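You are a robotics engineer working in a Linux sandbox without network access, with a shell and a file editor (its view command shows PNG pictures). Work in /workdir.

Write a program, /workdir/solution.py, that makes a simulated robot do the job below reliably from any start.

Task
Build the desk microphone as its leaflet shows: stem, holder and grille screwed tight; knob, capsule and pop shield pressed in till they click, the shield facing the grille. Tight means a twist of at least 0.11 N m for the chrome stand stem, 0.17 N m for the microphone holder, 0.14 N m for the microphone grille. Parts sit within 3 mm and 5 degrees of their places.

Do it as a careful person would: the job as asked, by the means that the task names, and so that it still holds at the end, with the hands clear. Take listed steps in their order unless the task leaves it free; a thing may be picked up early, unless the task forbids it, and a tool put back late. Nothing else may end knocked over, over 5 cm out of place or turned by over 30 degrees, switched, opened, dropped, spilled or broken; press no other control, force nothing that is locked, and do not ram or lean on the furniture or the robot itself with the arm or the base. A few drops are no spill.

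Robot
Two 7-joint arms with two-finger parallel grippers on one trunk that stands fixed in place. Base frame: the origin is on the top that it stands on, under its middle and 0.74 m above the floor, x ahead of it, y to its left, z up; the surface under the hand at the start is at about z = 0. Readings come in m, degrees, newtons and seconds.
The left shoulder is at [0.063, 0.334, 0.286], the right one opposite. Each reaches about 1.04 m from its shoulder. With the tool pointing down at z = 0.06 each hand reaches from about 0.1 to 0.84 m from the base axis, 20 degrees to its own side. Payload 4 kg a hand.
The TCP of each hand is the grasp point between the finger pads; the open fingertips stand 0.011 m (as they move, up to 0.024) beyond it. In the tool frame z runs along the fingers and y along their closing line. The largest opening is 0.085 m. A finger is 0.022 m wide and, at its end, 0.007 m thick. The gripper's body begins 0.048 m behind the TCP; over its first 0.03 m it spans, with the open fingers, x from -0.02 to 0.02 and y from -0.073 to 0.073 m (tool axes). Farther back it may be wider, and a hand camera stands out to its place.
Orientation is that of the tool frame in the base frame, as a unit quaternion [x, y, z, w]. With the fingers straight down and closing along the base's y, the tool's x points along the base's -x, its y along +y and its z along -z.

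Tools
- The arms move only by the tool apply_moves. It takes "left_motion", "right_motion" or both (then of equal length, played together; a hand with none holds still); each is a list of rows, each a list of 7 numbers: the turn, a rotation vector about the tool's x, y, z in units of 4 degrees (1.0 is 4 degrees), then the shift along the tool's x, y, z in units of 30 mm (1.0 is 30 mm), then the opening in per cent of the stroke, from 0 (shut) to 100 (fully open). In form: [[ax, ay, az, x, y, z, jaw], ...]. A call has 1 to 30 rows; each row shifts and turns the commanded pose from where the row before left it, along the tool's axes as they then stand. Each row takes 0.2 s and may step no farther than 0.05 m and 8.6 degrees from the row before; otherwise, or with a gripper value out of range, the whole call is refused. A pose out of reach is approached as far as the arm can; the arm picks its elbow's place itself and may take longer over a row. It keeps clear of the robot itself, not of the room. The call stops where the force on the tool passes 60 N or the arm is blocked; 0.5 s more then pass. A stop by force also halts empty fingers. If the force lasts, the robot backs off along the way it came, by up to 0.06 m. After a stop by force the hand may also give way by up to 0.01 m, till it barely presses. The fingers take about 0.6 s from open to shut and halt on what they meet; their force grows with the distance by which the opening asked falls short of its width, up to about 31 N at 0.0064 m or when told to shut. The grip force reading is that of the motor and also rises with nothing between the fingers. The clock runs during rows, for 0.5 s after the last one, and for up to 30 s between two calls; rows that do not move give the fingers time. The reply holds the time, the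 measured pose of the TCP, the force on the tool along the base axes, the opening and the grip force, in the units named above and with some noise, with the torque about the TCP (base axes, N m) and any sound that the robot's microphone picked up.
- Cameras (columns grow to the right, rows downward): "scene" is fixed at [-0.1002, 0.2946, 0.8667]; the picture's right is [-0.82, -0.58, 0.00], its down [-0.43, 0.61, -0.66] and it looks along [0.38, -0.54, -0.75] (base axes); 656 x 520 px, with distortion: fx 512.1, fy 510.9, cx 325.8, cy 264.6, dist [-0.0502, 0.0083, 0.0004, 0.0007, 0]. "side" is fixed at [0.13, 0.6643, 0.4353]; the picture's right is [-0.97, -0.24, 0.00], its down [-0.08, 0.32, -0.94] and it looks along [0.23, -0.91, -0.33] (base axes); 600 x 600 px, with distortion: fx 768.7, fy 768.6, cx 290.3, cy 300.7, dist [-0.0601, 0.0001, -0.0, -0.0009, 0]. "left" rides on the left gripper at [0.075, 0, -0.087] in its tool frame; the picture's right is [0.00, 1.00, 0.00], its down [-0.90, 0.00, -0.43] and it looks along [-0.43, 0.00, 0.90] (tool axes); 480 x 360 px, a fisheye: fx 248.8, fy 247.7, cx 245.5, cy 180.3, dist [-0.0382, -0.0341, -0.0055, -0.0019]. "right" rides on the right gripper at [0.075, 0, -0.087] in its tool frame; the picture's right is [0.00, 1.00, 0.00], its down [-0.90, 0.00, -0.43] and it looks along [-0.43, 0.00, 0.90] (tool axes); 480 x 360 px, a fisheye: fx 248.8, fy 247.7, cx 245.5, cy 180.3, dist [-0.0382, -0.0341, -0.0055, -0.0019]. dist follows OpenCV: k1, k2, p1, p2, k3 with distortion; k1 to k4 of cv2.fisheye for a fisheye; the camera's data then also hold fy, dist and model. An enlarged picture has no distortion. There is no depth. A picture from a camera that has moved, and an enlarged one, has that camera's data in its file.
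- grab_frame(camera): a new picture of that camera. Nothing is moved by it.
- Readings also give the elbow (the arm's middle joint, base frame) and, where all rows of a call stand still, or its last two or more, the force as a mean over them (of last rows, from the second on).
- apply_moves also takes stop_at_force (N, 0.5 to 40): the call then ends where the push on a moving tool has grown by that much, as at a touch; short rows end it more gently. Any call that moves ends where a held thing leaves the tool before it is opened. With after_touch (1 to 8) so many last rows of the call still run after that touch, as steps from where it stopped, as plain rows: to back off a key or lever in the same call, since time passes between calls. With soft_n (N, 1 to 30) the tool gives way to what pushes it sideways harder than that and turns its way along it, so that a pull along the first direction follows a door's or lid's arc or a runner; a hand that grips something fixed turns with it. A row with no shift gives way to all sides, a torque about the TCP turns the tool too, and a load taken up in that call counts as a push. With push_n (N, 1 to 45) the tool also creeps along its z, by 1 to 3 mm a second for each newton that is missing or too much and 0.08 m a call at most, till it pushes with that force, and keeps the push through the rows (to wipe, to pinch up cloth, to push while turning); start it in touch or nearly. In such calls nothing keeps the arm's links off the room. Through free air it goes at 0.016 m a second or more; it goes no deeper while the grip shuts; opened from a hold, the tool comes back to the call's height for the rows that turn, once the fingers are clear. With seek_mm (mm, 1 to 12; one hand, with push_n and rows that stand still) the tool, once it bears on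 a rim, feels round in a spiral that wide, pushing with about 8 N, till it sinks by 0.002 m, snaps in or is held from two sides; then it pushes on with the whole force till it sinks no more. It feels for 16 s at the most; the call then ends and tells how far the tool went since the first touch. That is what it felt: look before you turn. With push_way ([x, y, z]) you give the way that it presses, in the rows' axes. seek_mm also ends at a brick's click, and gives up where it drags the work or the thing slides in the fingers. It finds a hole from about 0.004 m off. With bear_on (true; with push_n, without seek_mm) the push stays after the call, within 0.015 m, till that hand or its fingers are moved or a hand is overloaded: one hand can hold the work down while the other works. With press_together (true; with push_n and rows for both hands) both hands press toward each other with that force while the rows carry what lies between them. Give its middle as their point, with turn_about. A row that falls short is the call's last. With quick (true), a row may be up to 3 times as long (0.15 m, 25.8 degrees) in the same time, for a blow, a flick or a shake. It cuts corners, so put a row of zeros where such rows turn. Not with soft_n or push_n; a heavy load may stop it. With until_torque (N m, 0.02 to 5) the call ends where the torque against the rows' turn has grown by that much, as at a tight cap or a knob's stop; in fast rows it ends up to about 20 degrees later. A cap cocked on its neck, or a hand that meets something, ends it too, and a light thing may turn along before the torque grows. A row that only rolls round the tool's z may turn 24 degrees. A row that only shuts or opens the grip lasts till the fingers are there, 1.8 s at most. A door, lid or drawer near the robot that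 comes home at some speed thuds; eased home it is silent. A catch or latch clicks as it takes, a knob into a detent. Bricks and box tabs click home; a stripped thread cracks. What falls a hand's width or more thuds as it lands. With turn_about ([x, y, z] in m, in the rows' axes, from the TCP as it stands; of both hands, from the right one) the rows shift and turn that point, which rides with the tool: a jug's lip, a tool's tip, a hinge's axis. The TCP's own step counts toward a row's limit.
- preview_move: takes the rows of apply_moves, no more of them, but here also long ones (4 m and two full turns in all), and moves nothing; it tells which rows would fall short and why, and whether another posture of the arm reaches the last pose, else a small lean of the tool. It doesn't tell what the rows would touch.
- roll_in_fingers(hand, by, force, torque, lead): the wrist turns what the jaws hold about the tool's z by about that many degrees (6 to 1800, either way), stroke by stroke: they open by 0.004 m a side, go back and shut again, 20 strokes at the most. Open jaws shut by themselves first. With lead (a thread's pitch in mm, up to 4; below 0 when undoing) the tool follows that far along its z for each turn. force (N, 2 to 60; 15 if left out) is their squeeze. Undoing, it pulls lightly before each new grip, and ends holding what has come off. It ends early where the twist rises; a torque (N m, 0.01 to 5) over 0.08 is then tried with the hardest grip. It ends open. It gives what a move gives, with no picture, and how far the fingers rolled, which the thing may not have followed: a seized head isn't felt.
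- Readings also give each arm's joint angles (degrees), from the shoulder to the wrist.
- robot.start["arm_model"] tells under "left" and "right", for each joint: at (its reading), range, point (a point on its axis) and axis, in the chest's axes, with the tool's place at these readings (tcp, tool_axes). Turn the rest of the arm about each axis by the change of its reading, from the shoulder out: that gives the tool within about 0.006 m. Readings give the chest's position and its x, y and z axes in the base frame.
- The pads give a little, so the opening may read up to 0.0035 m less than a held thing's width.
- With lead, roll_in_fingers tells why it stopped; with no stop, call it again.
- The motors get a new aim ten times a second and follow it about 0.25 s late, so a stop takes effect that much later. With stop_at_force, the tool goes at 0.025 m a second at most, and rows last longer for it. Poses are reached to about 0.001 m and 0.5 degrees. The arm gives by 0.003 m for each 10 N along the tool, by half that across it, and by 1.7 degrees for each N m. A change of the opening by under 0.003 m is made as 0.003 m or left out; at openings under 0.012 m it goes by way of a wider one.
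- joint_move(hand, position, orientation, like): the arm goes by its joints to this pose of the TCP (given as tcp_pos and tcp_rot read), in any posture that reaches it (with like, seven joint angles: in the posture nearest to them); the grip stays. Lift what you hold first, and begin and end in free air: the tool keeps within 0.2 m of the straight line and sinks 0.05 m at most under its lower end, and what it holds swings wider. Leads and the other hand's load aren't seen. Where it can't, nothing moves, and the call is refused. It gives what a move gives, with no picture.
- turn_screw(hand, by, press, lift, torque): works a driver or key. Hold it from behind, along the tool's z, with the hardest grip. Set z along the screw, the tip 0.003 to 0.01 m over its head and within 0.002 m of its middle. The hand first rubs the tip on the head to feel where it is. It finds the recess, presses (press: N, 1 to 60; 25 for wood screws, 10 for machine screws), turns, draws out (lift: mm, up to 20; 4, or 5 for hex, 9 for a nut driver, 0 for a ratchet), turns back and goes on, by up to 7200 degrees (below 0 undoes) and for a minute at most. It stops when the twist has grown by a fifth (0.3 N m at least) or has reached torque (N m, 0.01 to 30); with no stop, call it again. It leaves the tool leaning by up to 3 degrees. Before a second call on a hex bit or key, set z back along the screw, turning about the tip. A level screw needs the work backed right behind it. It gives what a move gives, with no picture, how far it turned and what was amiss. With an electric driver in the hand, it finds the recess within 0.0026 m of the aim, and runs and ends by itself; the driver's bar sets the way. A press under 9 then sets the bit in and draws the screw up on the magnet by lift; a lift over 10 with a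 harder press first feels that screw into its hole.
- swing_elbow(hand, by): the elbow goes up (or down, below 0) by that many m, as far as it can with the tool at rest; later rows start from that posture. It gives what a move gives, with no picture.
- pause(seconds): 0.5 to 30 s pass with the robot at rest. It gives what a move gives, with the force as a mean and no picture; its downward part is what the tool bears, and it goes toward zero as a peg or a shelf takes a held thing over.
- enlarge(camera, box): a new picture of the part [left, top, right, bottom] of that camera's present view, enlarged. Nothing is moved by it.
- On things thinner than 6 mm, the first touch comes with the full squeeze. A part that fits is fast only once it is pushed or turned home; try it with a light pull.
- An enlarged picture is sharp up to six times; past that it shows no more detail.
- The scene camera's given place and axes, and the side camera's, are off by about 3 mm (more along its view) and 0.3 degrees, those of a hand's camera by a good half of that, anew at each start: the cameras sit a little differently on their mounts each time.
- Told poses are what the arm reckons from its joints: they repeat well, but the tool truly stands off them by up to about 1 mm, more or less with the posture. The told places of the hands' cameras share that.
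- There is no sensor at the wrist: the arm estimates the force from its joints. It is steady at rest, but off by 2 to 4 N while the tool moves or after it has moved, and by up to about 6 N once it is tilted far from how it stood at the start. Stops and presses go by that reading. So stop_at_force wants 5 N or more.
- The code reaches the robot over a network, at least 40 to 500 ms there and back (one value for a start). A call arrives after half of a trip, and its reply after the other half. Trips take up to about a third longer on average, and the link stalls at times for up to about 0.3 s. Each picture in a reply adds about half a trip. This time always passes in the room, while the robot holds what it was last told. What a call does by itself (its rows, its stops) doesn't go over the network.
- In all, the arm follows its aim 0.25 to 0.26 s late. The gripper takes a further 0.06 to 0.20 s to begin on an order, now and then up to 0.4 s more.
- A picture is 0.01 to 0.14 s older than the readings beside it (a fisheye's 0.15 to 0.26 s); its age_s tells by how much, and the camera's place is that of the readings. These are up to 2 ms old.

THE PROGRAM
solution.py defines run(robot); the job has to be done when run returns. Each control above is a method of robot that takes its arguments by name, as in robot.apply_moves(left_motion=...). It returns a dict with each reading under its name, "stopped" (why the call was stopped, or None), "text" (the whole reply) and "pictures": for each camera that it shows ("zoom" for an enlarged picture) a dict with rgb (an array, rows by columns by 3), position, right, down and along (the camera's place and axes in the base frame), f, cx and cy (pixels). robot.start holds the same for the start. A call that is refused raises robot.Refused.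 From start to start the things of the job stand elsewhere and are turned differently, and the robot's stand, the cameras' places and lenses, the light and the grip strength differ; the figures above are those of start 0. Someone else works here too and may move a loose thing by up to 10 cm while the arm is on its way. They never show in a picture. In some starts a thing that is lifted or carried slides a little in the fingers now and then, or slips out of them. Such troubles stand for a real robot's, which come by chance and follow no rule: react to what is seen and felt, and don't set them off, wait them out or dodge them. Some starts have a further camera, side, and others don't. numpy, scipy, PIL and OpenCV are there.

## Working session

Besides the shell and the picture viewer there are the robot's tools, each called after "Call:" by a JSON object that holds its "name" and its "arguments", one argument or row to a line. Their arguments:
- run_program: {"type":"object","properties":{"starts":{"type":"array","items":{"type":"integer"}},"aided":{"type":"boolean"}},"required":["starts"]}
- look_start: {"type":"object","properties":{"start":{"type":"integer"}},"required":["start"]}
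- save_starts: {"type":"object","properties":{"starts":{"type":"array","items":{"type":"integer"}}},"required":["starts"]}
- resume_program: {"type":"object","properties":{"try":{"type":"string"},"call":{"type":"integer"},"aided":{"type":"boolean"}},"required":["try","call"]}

Start 0 reads:
time: 0.0
left_tcp_pos: [0.4597, -0.0026, 0.364]
left_tcp_rot: [0.0, 1.0, 0.0, 0.0]
left_ft_force: [0.0, 0.0, 0.0]
left_moment: [0.0, 0.0, 0.0]
left_gripper_width: 0.0851
left_grasp_force: 0.1
left_joint angles: [33.8, 30.0, -11.7, 56.5, 5.8, 94.0, 136.5]
left_elbow: [0.2367, 0.2178, 0.6511]
right_tcp_pos: [0.4773, -0.4931, 0.3598]
right_tcp_rot: [0.0, 1.0, 0.0, 0.0]
right_ft_force: [0.0, 0.0, 0.0]
right_moment: [0.0, 0.0, 0.0]
right_gripper_width: 0.0851
right_grasp_force: 0.0
right_joint angles: [12.8, 23.4, 54.3, 75.6, -18.8, 90.2, -140.9]
right_elbow: [0.2289, -0.3, 0.6701]
chest position: [0.0002, 0.0001, 0.2858]
chest axes: [[1.0, 0.0, 0.0], [0.0, 1.0, 0.0], [0.0, 0.0, 1.0]]
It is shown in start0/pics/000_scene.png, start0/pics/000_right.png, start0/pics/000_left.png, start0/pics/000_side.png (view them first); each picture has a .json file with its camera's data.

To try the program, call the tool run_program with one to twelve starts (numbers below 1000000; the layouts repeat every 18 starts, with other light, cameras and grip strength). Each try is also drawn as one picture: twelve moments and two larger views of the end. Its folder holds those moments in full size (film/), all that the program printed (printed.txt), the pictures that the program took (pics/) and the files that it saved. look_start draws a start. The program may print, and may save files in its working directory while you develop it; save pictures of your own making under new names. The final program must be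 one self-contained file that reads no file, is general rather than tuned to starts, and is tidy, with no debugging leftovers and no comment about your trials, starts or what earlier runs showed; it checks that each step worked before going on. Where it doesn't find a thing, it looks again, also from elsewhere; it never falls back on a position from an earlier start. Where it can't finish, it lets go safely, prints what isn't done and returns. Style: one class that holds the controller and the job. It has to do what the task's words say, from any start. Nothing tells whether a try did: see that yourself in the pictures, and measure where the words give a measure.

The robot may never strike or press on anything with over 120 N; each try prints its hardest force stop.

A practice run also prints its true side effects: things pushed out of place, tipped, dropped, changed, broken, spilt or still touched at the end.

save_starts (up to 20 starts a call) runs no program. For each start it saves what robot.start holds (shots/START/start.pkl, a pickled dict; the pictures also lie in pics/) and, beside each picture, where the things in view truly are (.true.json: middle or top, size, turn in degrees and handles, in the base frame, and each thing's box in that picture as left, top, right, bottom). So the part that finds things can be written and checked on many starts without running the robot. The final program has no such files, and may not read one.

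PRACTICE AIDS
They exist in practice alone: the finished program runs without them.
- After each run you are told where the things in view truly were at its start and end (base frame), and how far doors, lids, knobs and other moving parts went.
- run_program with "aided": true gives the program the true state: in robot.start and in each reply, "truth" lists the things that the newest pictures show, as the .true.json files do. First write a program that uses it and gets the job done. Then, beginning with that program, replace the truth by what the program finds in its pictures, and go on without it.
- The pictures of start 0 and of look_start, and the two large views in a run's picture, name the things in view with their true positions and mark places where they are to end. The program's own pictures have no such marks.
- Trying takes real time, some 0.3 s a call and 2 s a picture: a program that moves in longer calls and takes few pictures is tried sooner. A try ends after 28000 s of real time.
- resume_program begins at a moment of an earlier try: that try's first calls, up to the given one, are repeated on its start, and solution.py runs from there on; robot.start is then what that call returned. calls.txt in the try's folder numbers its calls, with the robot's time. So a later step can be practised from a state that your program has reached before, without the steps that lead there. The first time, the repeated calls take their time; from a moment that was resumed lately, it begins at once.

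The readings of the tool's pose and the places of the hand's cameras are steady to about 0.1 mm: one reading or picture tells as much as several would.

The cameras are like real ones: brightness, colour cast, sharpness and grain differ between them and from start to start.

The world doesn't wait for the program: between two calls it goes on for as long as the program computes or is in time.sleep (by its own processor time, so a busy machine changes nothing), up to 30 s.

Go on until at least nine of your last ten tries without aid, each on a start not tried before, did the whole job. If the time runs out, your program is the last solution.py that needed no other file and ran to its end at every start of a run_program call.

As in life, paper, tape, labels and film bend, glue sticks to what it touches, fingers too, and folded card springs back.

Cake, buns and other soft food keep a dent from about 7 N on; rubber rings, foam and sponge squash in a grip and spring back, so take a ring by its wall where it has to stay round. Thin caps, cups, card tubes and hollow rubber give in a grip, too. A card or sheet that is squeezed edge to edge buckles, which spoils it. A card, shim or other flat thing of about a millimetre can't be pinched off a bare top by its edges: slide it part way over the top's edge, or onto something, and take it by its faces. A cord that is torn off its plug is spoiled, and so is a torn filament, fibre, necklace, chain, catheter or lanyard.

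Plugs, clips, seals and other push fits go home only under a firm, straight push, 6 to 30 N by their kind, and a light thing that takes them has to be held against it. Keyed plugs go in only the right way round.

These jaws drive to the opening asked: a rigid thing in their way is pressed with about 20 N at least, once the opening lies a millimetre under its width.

```bash
cd /workdir; ls -laR . | head -60; cat start0/pics/*.json; nproc; free -g; python3 -c "import cv2, scipy, numpy, sys; print(cv2.__version__, scipy.__version__, numpy.__version__, sys.version)"; pip list 2>/dev/null
```

```text
.:
total 16
drwxr-xr-x  4 agent agent 4096 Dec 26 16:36 .
drwxr-xr-x 22 root  root  4096 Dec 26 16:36 ..
drwxr-xr-x  2 agent agent 4096 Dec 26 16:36 pics
drwxr-xr-x  3 agent agent 4096 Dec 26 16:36 start0

./pics:
total 8
drwxr-xr-x 2 agent agent 4096 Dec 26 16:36 .
drwxr-xr-x 4 agent agent 4096 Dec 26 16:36 ..

./start0:
total 12
drwxr-xr-x 3 agent agent 4096 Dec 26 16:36 .
drwxr-xr-x 4 agent agent 4096 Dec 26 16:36 ..
drwxr-xr-x 2 agent agent 4096 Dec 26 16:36 pics

./start0/pics:
total 1500
drwxr-xr-x 2 agent agent   4096 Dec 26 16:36 .
drwxr-xr-x 3 agent agent   4096 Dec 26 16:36 ..
-rw-r--r-- 1 agent agent    272 Jan  1  1970 000_left.json
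-rw-r--r-- 1 agent agent 241467 Jan  1  1970 000_left.png
-rw-r--r-- 1 agent agent    273 Jan  1  1970 000_right.json
-rw-r--r-- 1 agent agent 232587 Jan  1  1970 000_right.png
-rw-r--r-- 1 agent agent    278 Jan  1  1970 000_scene.json
-rw-r--r-- 1 agent agent 533372 Jan  1  1970 000_scene.png
-rw-r--r-- 1 agent agent    273 Jan  1  1970 000_side.json
-rw-r--r-- 1 agent agent 496193 Jan  1  1970 000_side.png
{"position": [0.3849, -0.0018, 0.451], "right": [0.0003, 1.0, -0.0006], "down": [0.9027, 0.0, 0.4303], "along": [0.4303, -0.0007, -0.9027], "f": 248.8, "cx": 245.5, "cy": 180.3, "fy": 247.7, "dist": [-0.0382, -0.0341, -0.0055, -0.0019], "model": "fisheye", "age_s": 0.219}{"position": [0.4022, -0.4931, 0.4473], "right": [0.0, 1.0, -0.0008], "down": [0.9025, 0.0002, 0.4305], "along": [0.4305, -0.0007, -0.9025], "f": 248.8, "cx": 245.5, "cy": 180.3, "fy": 247.7, "dist": [-0.0382, -0.0341, -0.0055, -0.0019], "model": "fisheye", "age_s": 0.239}{"position": [-0.1002, 0.2946, 0.8667], "right": [-0.8161, -0.5779, 0.0], "down": [-0.4331, 0.6116, -0.6621], "along": [0.3826, -0.5404, -0.7494], "f": 512.1, "cx": 325.8, "cy": 264.6, "fy": 510.9, "dist": [-0.0502, 0.0083, 0.0004, 0.0007, 0], "model": "radial", "age_s": 0.042}{"position": [0.13, 0.6643, 0.4353], "right": [-0.9701, -0.2429, 0.0], "down": [-0.0808, 0.3227, -0.943], "along": [0.2291, -0.9148, -0.3327], "f": 768.7, "cx": 290.3, "cy": 300.7, "fy": 768.6, "dist": [-0.0601, 0.0001, -0.0, -0.0009, 0], "model": "radial", "age_s": 0.028}2
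               total        used        free      shared  buff/cache   available
Mem:               3           0           3           0           0           3
Swap:              0           0           0
4.12.0 1.16.1 2.3.5 3.13.15 (main, Aug  5 2026, 12:25:43) [GCC 15.3.0]
```

View /workdir/start0/pics/000_scene.png

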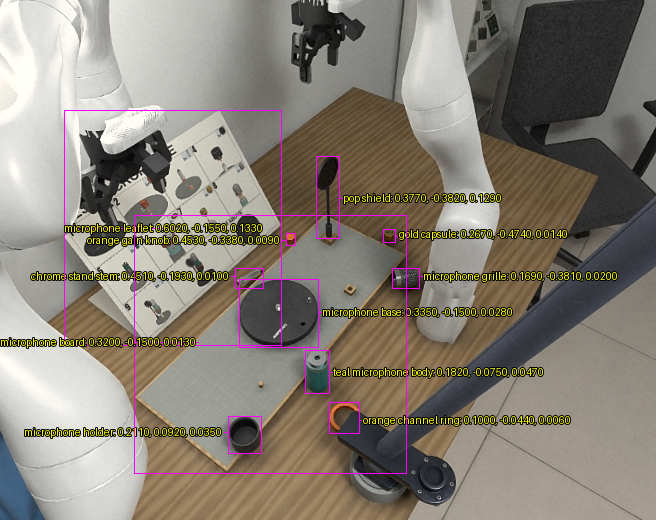

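View /workdir/start0/pics/000_right.png

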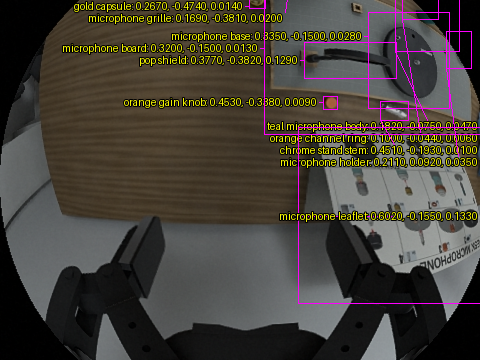

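View /workdir/start0/pics/000_left.png

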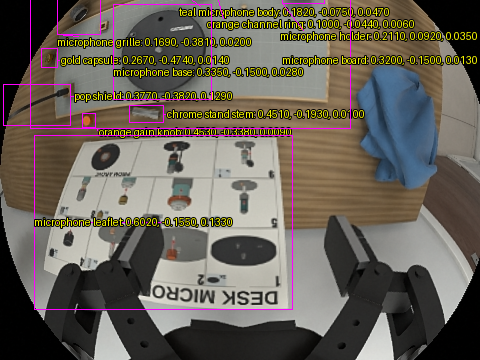

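View /workdir/start0/pics/000_side.png

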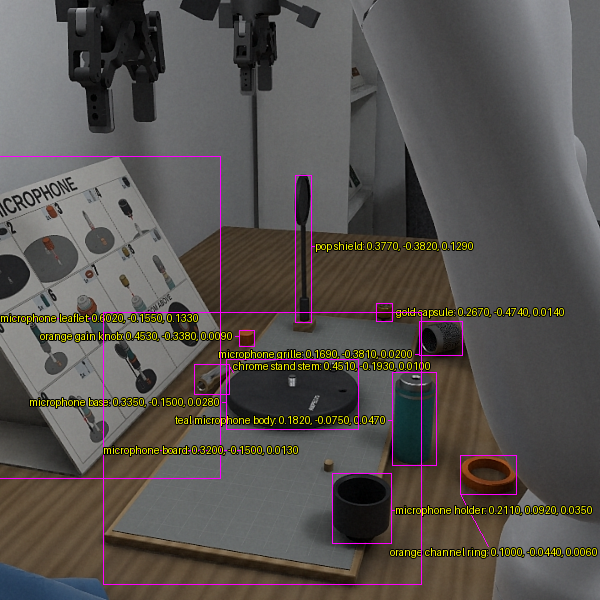

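Call:
{"name": "save_starts", "arguments": {
  "starts": [0,1,2,3,4,5,6,7,8,9,10,11,12,13,14,15,16,17]
}}

```text
shots/0: start.pkl, pics/000_scene.true.json, pics/000_right.true.json, pics/000_left.true.json, pics/000_side.true.json
shots/1: start.pkl, pics/000_scene.true.json, pics/000_right.true.json, pics/000_left.true.json, pics/000_side.true.json
shots/2: start.pkl, pics/000_scene.true.json, pics/000_right.true.json, pics/000_left.true.json, pics/000_side.true.json
shots/3: start.pkl, pics/000_scene.true.json, pics/000_right.true.json, pics/000_left.true.json, pics/000_side.true.json
shots/4: start.pkl, pics/000_scene.true.json, pics/000_right.true.json, pics/000_left.true.json, pics/000_side.true.json
shots/5: start.pkl, pics/000_scene.true.json, pics/000_right.true.json, pics/000_left.true.json, pics/000_side.true.json
shots/6: start.pkl, pics/000_scene.true.json, pics/000_right.true.json, pics/000_left.true.json, pics/000_side.true.json
shots/7: start.pkl, pics/000_scene.true.json, pics/000_right.true.json, pics/000_left.true.json, pics/000_side.true.json
shots/8: start.pkl, pics/000_scene.true.json, pics/000_right.true.json, pics/000_left.true.json, pics/000_side.true.json
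shots/9: start.pkl, pics/000_scene.true.json, pics/000_right.true.json, pics/000_left.true.json, pics/000_side.true.json
shots/10: start.pkl, pics/000_scene.true.json, pics/000_right.true.json, pics/000_left.true.json, pics/000_side.true.json
shots/11: start.pkl, pics/000_scene.true.json, pics/000_right.true.json, pics/000_left.true.json, pics/000_side.true.json
shots/12: start.pkl, pics/000_scene.true.json, pics/000_right.true.json, pics/000_left.true.json, pics/000_side.true.json
shots/13: start.pkl, pics/000_scene.true.json, pics/000_right.true.json, pics/000_left.true.json, pics/000_side.true.json
shots/14: start.pkl, pics/000_scene.true.json, pics/000_right.true.json, pics/000_left.true.json, pics/000_side.true.json
shots/15: start.pkl, pics/000_scene.true.json, pics/000_right.true.json, pics/000_left.true.json, pics/000_side.true.json
shots/16: start.pkl, pics/000_scene.true.json, pics/000_right.true.json, pics/000_left.true.json, pics/000_side.true.json
shots/17: start.pkl, pics/000_scene.true.json, pics/000_right.true.json, pics/000_left.true.json, pics/000_side.true.json
```

```bash
cd /workdir; ls shots/0 shots/0/pics; cat shots/0/pics/000_scene.true.json; python3 -c "
import pickle
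d=pickle.load(open('shots/0/start.pkl','rb'))
for k,v in d.items():
    if k=='pictures':
        for c,p in v.items(): print(c,{a:(b if a!='rgb' else b.shape) for a,b in p.items()})
    else: print(k,repr(v))
"
```

```text
shots/0:
pics
start.pkl

shots/0/pics:
000_left.json
000_left.png
000_left.true.json
000_right.json
000_right.png
000_right.true.json
000_scene.json
000_scene.png
000_scene.true.json
000_side.json
000_side.png
000_side.true.json
{"time_s": 0.0, "things": [{"name": "teal microphone body", "centre": [0.182, -0.075, 0.047], "size": [0.042, 0.042, 0.093], "yaw": 81.0, "tilt": 0, "foot_top_z": [0.0, 0.093], "box": [305, 350, 329, 393]}, {"name": "orange channel ring", "centre": [0.1, -0.044, 0.006], "size": [0.056, 0.056, 0.012], "yaw": 101.0, "tilt": 0, "foot_top_z": [0.0, 0.012], "box": [329, 402, 359, 433]}, {"name": "chrome stand stem", "centre": [0.451, -0.193, 0.01], "size": [0.021, 0.021, 0.064], "yaw": -101.0, "tilt": 91, "foot_top_z": [-0.001, 0.021], "box": [235, 268, 263, 288]}, {"name": "microphone holder", "centre": [0.211, 0.092, 0.035], "size": [0.051, 0.051, 0.046], "yaw": -107.0, "tilt": 0, "foot_top_z": [0.012, 0.058], "box": [228, 416, 261, 453]}, {"name": "gold capsule", "centre": [0.267, -0.474, 0.014], "size": [0.025, 0.024, 0.027], "yaw": 172.0, "tilt": 0, "foot_top_z": [0.0, 0.027], "box": [383, 229, 395, 242]}, {"name": "microphone grille", "centre": [0.169, -0.381, 0.02], "size": [0.042, 0.042, 0.052], "yaw": 134.0, "tilt": 90, "foot_top_z": [-0.009, 0.05], "box": [392, 268, 419, 288]}, {"name": "orange gain knob", "centre": [0.453, -0.338, 0.009], "size": [0.022, 0.022, 0.017], "yaw": 48.0, "tilt": 0, "foot_top_z": [0.0, 0.017], "box": [286, 233, 295, 245]}, {"name": "pop shield", "centre": [0.377, -0.382, 0.129], "size": [0.072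, 0.015, 0.234], "yaw": -90.0, "tilt": 2, "foot_top_z": [0.011, 0.247], "box": [316, 156, 339, 238]}, {"name": "microphone leaflet", "centre": [0.602, -0.155, 0.133], "size": [0.42, 0.193, 0.265], "yaw": -91.0, "tilt": 0, "foot_top_z": [0.0, 0.265], "box": [64, 110, 281, 345]}, {"name": "microphone base", "centre": [0.335, -0.15, 0.028], "size": [0.16, 0.16, 0.032], "yaw": -90.0, "tilt": 0, "foot_top_z": [0.012, 0.044], "box": [239, 279, 318, 347]}, {"name": "microphone board", "centre": [0.32, -0.15, 0.013], "size": [0.6, 0.23, 0.026], "yaw": -90.0, "tilt": 0, "foot_top_z": [0.0, 0.026], "box": [134, 215, 406, 473]}]}stopped None
text 'time: 0.0\nleft_tcp_pos: [0.4597, -0.0026, 0.364]\nleft_tcp_rot: [0.0, 1.0, 0.0, 0.0]\nleft_ft_force: [0.0, 0.0, 0.0]\nleft_moment: [0.0, 0.0, 0.0]\nleft_gripper_width: 0.0851\nleft_grasp_force: 0.1\nleft_joint angles: [33.8, 30.0, -11.7, 56.5, 5.8, 94.0, 136.5]\nleft_elbow: [0.2367, 0.2178, 0.6511]\nright_tcp_pos: [0.4773, -0.4931, 0.3598]\nright_tcp_rot: [0.0, 1.0, 0.0, 0.0]\nright_ft_force: [0.0, 0.0, 0.0]\nright_moment: [0.0, 0.0, 0.0]\nright_gripper_width: 0.0851\nright_grasp_force: 0.0\nright_joint angles: [12.8, 23.4, 54.3, 75.6, -18.8, 90.2, -140.9]\nright_elbow: [0.2289, -0.3, 0.6701]\nchest position: [0.0002, 0.0001, 0.2858]\nchest axes: [[1.0, 0.0, 0.0], [0.0, 1.0, 0.0], [0.0, 0.0, 1.0]]'
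time 0.0
left_tcp_pos [0.4597, -0.0026, 0.364]
left_tcp_rot [0.0, 1.0, 0.0, 0.0]
left_ft_force [0.0, 0.0, 0.0]
left_moment [0.0, 0.0, 0.0]
left_gripper_width 0.0851
left_grasp_force 0.1
left_joint angles [33.8, 30.0, -11.7, 56.5, 5.8, 94.0, 136.5]
left_elbow [0.2367, 0.2178, 0.6511]
right_tcp_pos [0.4773, -0.4931, 0.3598]
right_tcp_rot [0.0, 1.0, 0.0, 0.0]
right_ft_force [0.0, 0.0, 0.0]
right_moment [0.0, 0.0, 0.0]
right_gripper_width 0.0851
right_grasp_force 0.0
right_joint angles [12.8, 23.4, 54.3, 75.6, -18.8, 90.2, -140.9]
right_elbow [0.2289, -0.3, 0.6701]
chest position [0.0002, 0.0001, 0.2858]
chest axes [[1.0, 0.0, 0.0], [0.0, 1.0, 0.0], [0.0, 0.0, 1.0]]
scene {'position': array([-0.1002,  0.2946,  0.8667]), 'right': array([-0.8161, -0.5779,  0.    ]), 'down': array([-0.4331,  0.6116, -0.6621]), 'along': array([ 0.3826, -0.5404, -0.7494]), 'f': 512.1, 'cx': 325.8, 'cy': 264.6, 'fy': 510.9, 'dist': array([-0.0502,  0.0083,  0.0004,  0.0007,  0.    ]), 'model': 'radial', 'age_s': 0.042, 'rgb': (520, 656, 3)}
right {'position': array([ 0.4022, -0.4931,  0.4473]), 'right': array([ 0.e+00,  1.e+00, -8.e-04]), 'down': array([9.025e-01, 2.000e-04, 4.305e-01]), 'along': array([ 4.305e-01, -7.000e-04, -9.025e-01]), 'f': 248.8, 'cx': 245.5, 'cy': 180.3, 'fy': 247.7, 'dist': array([-0.0382, -0.0341, -0.0055, -0.0019]), 'model': 'fisheye', 'age_s': 0.239, 'rgb': (360, 480, 3)}
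left {'position': array([ 0.3849, -0.0018,  0.451 ]), 'right': array([ 3.e-04,  1.e+00, -6.e-04]), 'down': array([0.9027, 0.    , 0.4303]), 'along': array([ 4.303e-01, -7.000e-04, -9.027e-01]), 'f': 248.8, 'cx': 245.5, 'cy': 180.3, 'fy': 247.7, 'dist': array([-0.0382, -0.0341, -0.0055, -0.0019]), 'model': 'fisheye', 'age_s': 0.219, 'rgb': (360, 480, 3)}
side {'position': array([0.13  , 0.6643, 0.4353]), 'right': array([-0.9701, -0.2429,  0.    ]), 'down': array([-0.0808,  0.3227, -0.943 ]), 'along': array([ 0.2291, -0.9148, -0.3327]), 'f': 768.7, 'cx': 290.3, 'cy': 300.7, 'fy': 768.6, 'dist': array([-0.0601,  0.0001, -0.    , -0.0009,  0.    ]), 'model': 'radial', 'age_s': 0.028, 'rgb': (600, 600, 3)}
arm_model {'left': {'at': [33.78, 29.99, -11.7, 56.5, 5.83, 94.01, 136.47], 'range': [[-175.0, 175.0], [-126.0, 126.0], [-175.0, 175.0], [2.0, 145.0], [-175.0, 175.0], [-117.0, 117.0], [-175.0, 175.0]], 'point': [[0.06, 0.33, -0.1283], [0.063, 0.3345, 0.0], [0.1539, 0.2813, 0.1822], [0.2369, 0.2183, 0.3651], [0.3833, 0.0705, 0.3803], [0.4598, -0.0024, 0.3877], [0.4596, -0.0026, 0.2203]], 'axis': [[0.0, 0.0, -1.0], [0.556, 0.8312, 0.0], [0.4155, -0.2779, 0.8661], [0.6904, 0.7163, -0.1014], [0.7232, -0.6871, 0.0698], [0.6888, 0.7249, -0.0001], [-0.0001, 0.0, -1.0]], 'slides': [False, False, False, False, False, False, False], 'tcp': [0.4596, -0.0026, 0.0782], 'tool_axes': [[-1.0, 0.0, 0.0001], [0.0, 1.0, 0.0], [-0.0001, 0.0, -1.0]]}, 'right': {'at': [12.81, 23.38, 54.34, 75.56, -18.79, 90.24, -140.91], 'range': [[-175.0, 175.0], [-126.0, 126.0], [-175.0, 175.0], [2.0, 145.0], [-175.0, 175.0], [-117.0, 117.0], [-175.0, 175.0]], 'point': [[0.06, -0.33, -0.1283], [0.0612, -0.3352, 0.0], [0.144, -0.3229, 0.1931], [0.2293, -0.2998, 0.3842], [0.3948, -0.4265, 0.3831], [0.4772, -0.4932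, 0.3836], [0.4773, -0.4931, 0.2162]], 'axis': [[0.0, 0.0, 1.0], [-0.2217, 0.9751, 0.0], [-0.387, -0.088, -0.9179], [0.598, 0.7337, -0.3225], [-0.7762, 0.6305, -0.0048], [0.6305, 0.7762, -0.0004], [-0.0002, 0.0006, 1.0]], 'slides': [False, False, False, False, False, False, False], 'tcp': [0.4773, -0.4932, 0.0741], 'tool_axes': [[-1.0, -0.0001, -0.0002], [-0.0001, 1.0, -0.0006], [0.0002, -0.0006, -1.0]]}}
```

```bash
cd /workdir; cat > dump.py <<'E'
import json,pickle,glob
for s in range(18):
    d=pickle.load(open(f'shots/{s}/start.pkl','rb'))
    print('== start',s, list(d['pictures'].keys()) if 'pictures' in d else [k for k in d if k in('scene','side','left','right')], d['left_tcp_pos'], d['right_tcp_pos'], d['pictures']['scene']['position'], d['pictures']['scene']['rgb'].shape)
    th={}
    for f in glob.glob(f'shots/{s}/pics/*.true.json'):
        for t in json.load(open(f))['things']: th[t['name']]=t
    for n in sorted(th):
        t=th[n]; print('  %-24s'%n,t['centre'],t['size'],t['yaw'],t['tilt'],t['foot_top_z'], {k:v for k,v in t.items() if k not in('name','centre','size','yaw','tilt','foot_top_z','box')} or '')
E
python3 dump.py
python3 -c "
from PIL import Image
W=Image.new('RGB',(656*3,520*3))
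for p in range(2):
  for i in range(9):
    im=Image.open(f'shots/{p*9+i}/pics/000_scene.png').resize((656,520)); W.paste(im,((i%3)*656,(i//3)*520))
  W.save(f'/tmp/m{p}.png')
"
```

```text
== start 0 ['scene', 'right', 'left', 'side'] [0.4597, -0.0026, 0.364] [0.4773, -0.4931, 0.3598] [-0.1002  0.2946  0.8667] (520, 656, 3)
  chrome stand stem        [0.451, -0.193, 0.01] [0.021, 0.021, 0.064] -101.0 91 [-0.001, 0.021] 
  gold capsule             [0.267, -0.474, 0.014] [0.025, 0.024, 0.027] 172.0 0 [0.0, 0.027] 
  microphone base          [0.335, -0.15, 0.028] [0.16, 0.16, 0.032] -90.0 0 [0.012, 0.044] 
  microphone board         [0.32, -0.15, 0.013] [0.6, 0.23, 0.026] -90.0 0 [0.0, 0.026] 
  microphone grille        [0.169, -0.381, 0.02] [0.042, 0.042, 0.052] 134.0 90 [-0.009, 0.05] 
  microphone holder        [0.211, 0.092, 0.035] [0.051, 0.051, 0.046] -107.0 0 [0.012, 0.058] 
  microphone leaflet       [0.602, -0.155, 0.133] [0.42, 0.193, 0.265] -91.0 0 [0.0, 0.265] 
  orange channel ring      [0.1, -0.044, 0.006] [0.056, 0.056, 0.012] 101.0 0 [0.0, 0.012] 
  orange gain knob         [0.453, -0.338, 0.009] [0.022, 0.022, 0.017] 48.0 0 [0.0, 0.017] 
  pop shield               [0.377, -0.382, 0.129] [0.072, 0.015, 0.234] -90.0 2 [0.011, 0.247] 
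  teal microphone body     [0.182, -0.075, 0.047] [0.042, 0.042, 0.093] 81.0 0 [0.0, 0.093] 
== start 1 ['scene', 'right', 'left', 'side'] [0.4144, 0.2007, 0.2992] [0.4276, -0.1675, 0.3301] [ 0.4878 -1.2708  1.1219] (520, 656, 3)Traceback (most recent call last):
  File "/workdir/dump.py", line 9, in <module>
    t=th[n]; print('  %-24s'%n,t['centre'],t['size'],t['yaw'],t['tilt'],t['foot_top_z'], {k:v for k,v in t.items() if k not in('name','centre','size','yaw','tilt','foot_top_z','box')} or '')
                                           ~^^^^^^^^
KeyError: 'size'
```

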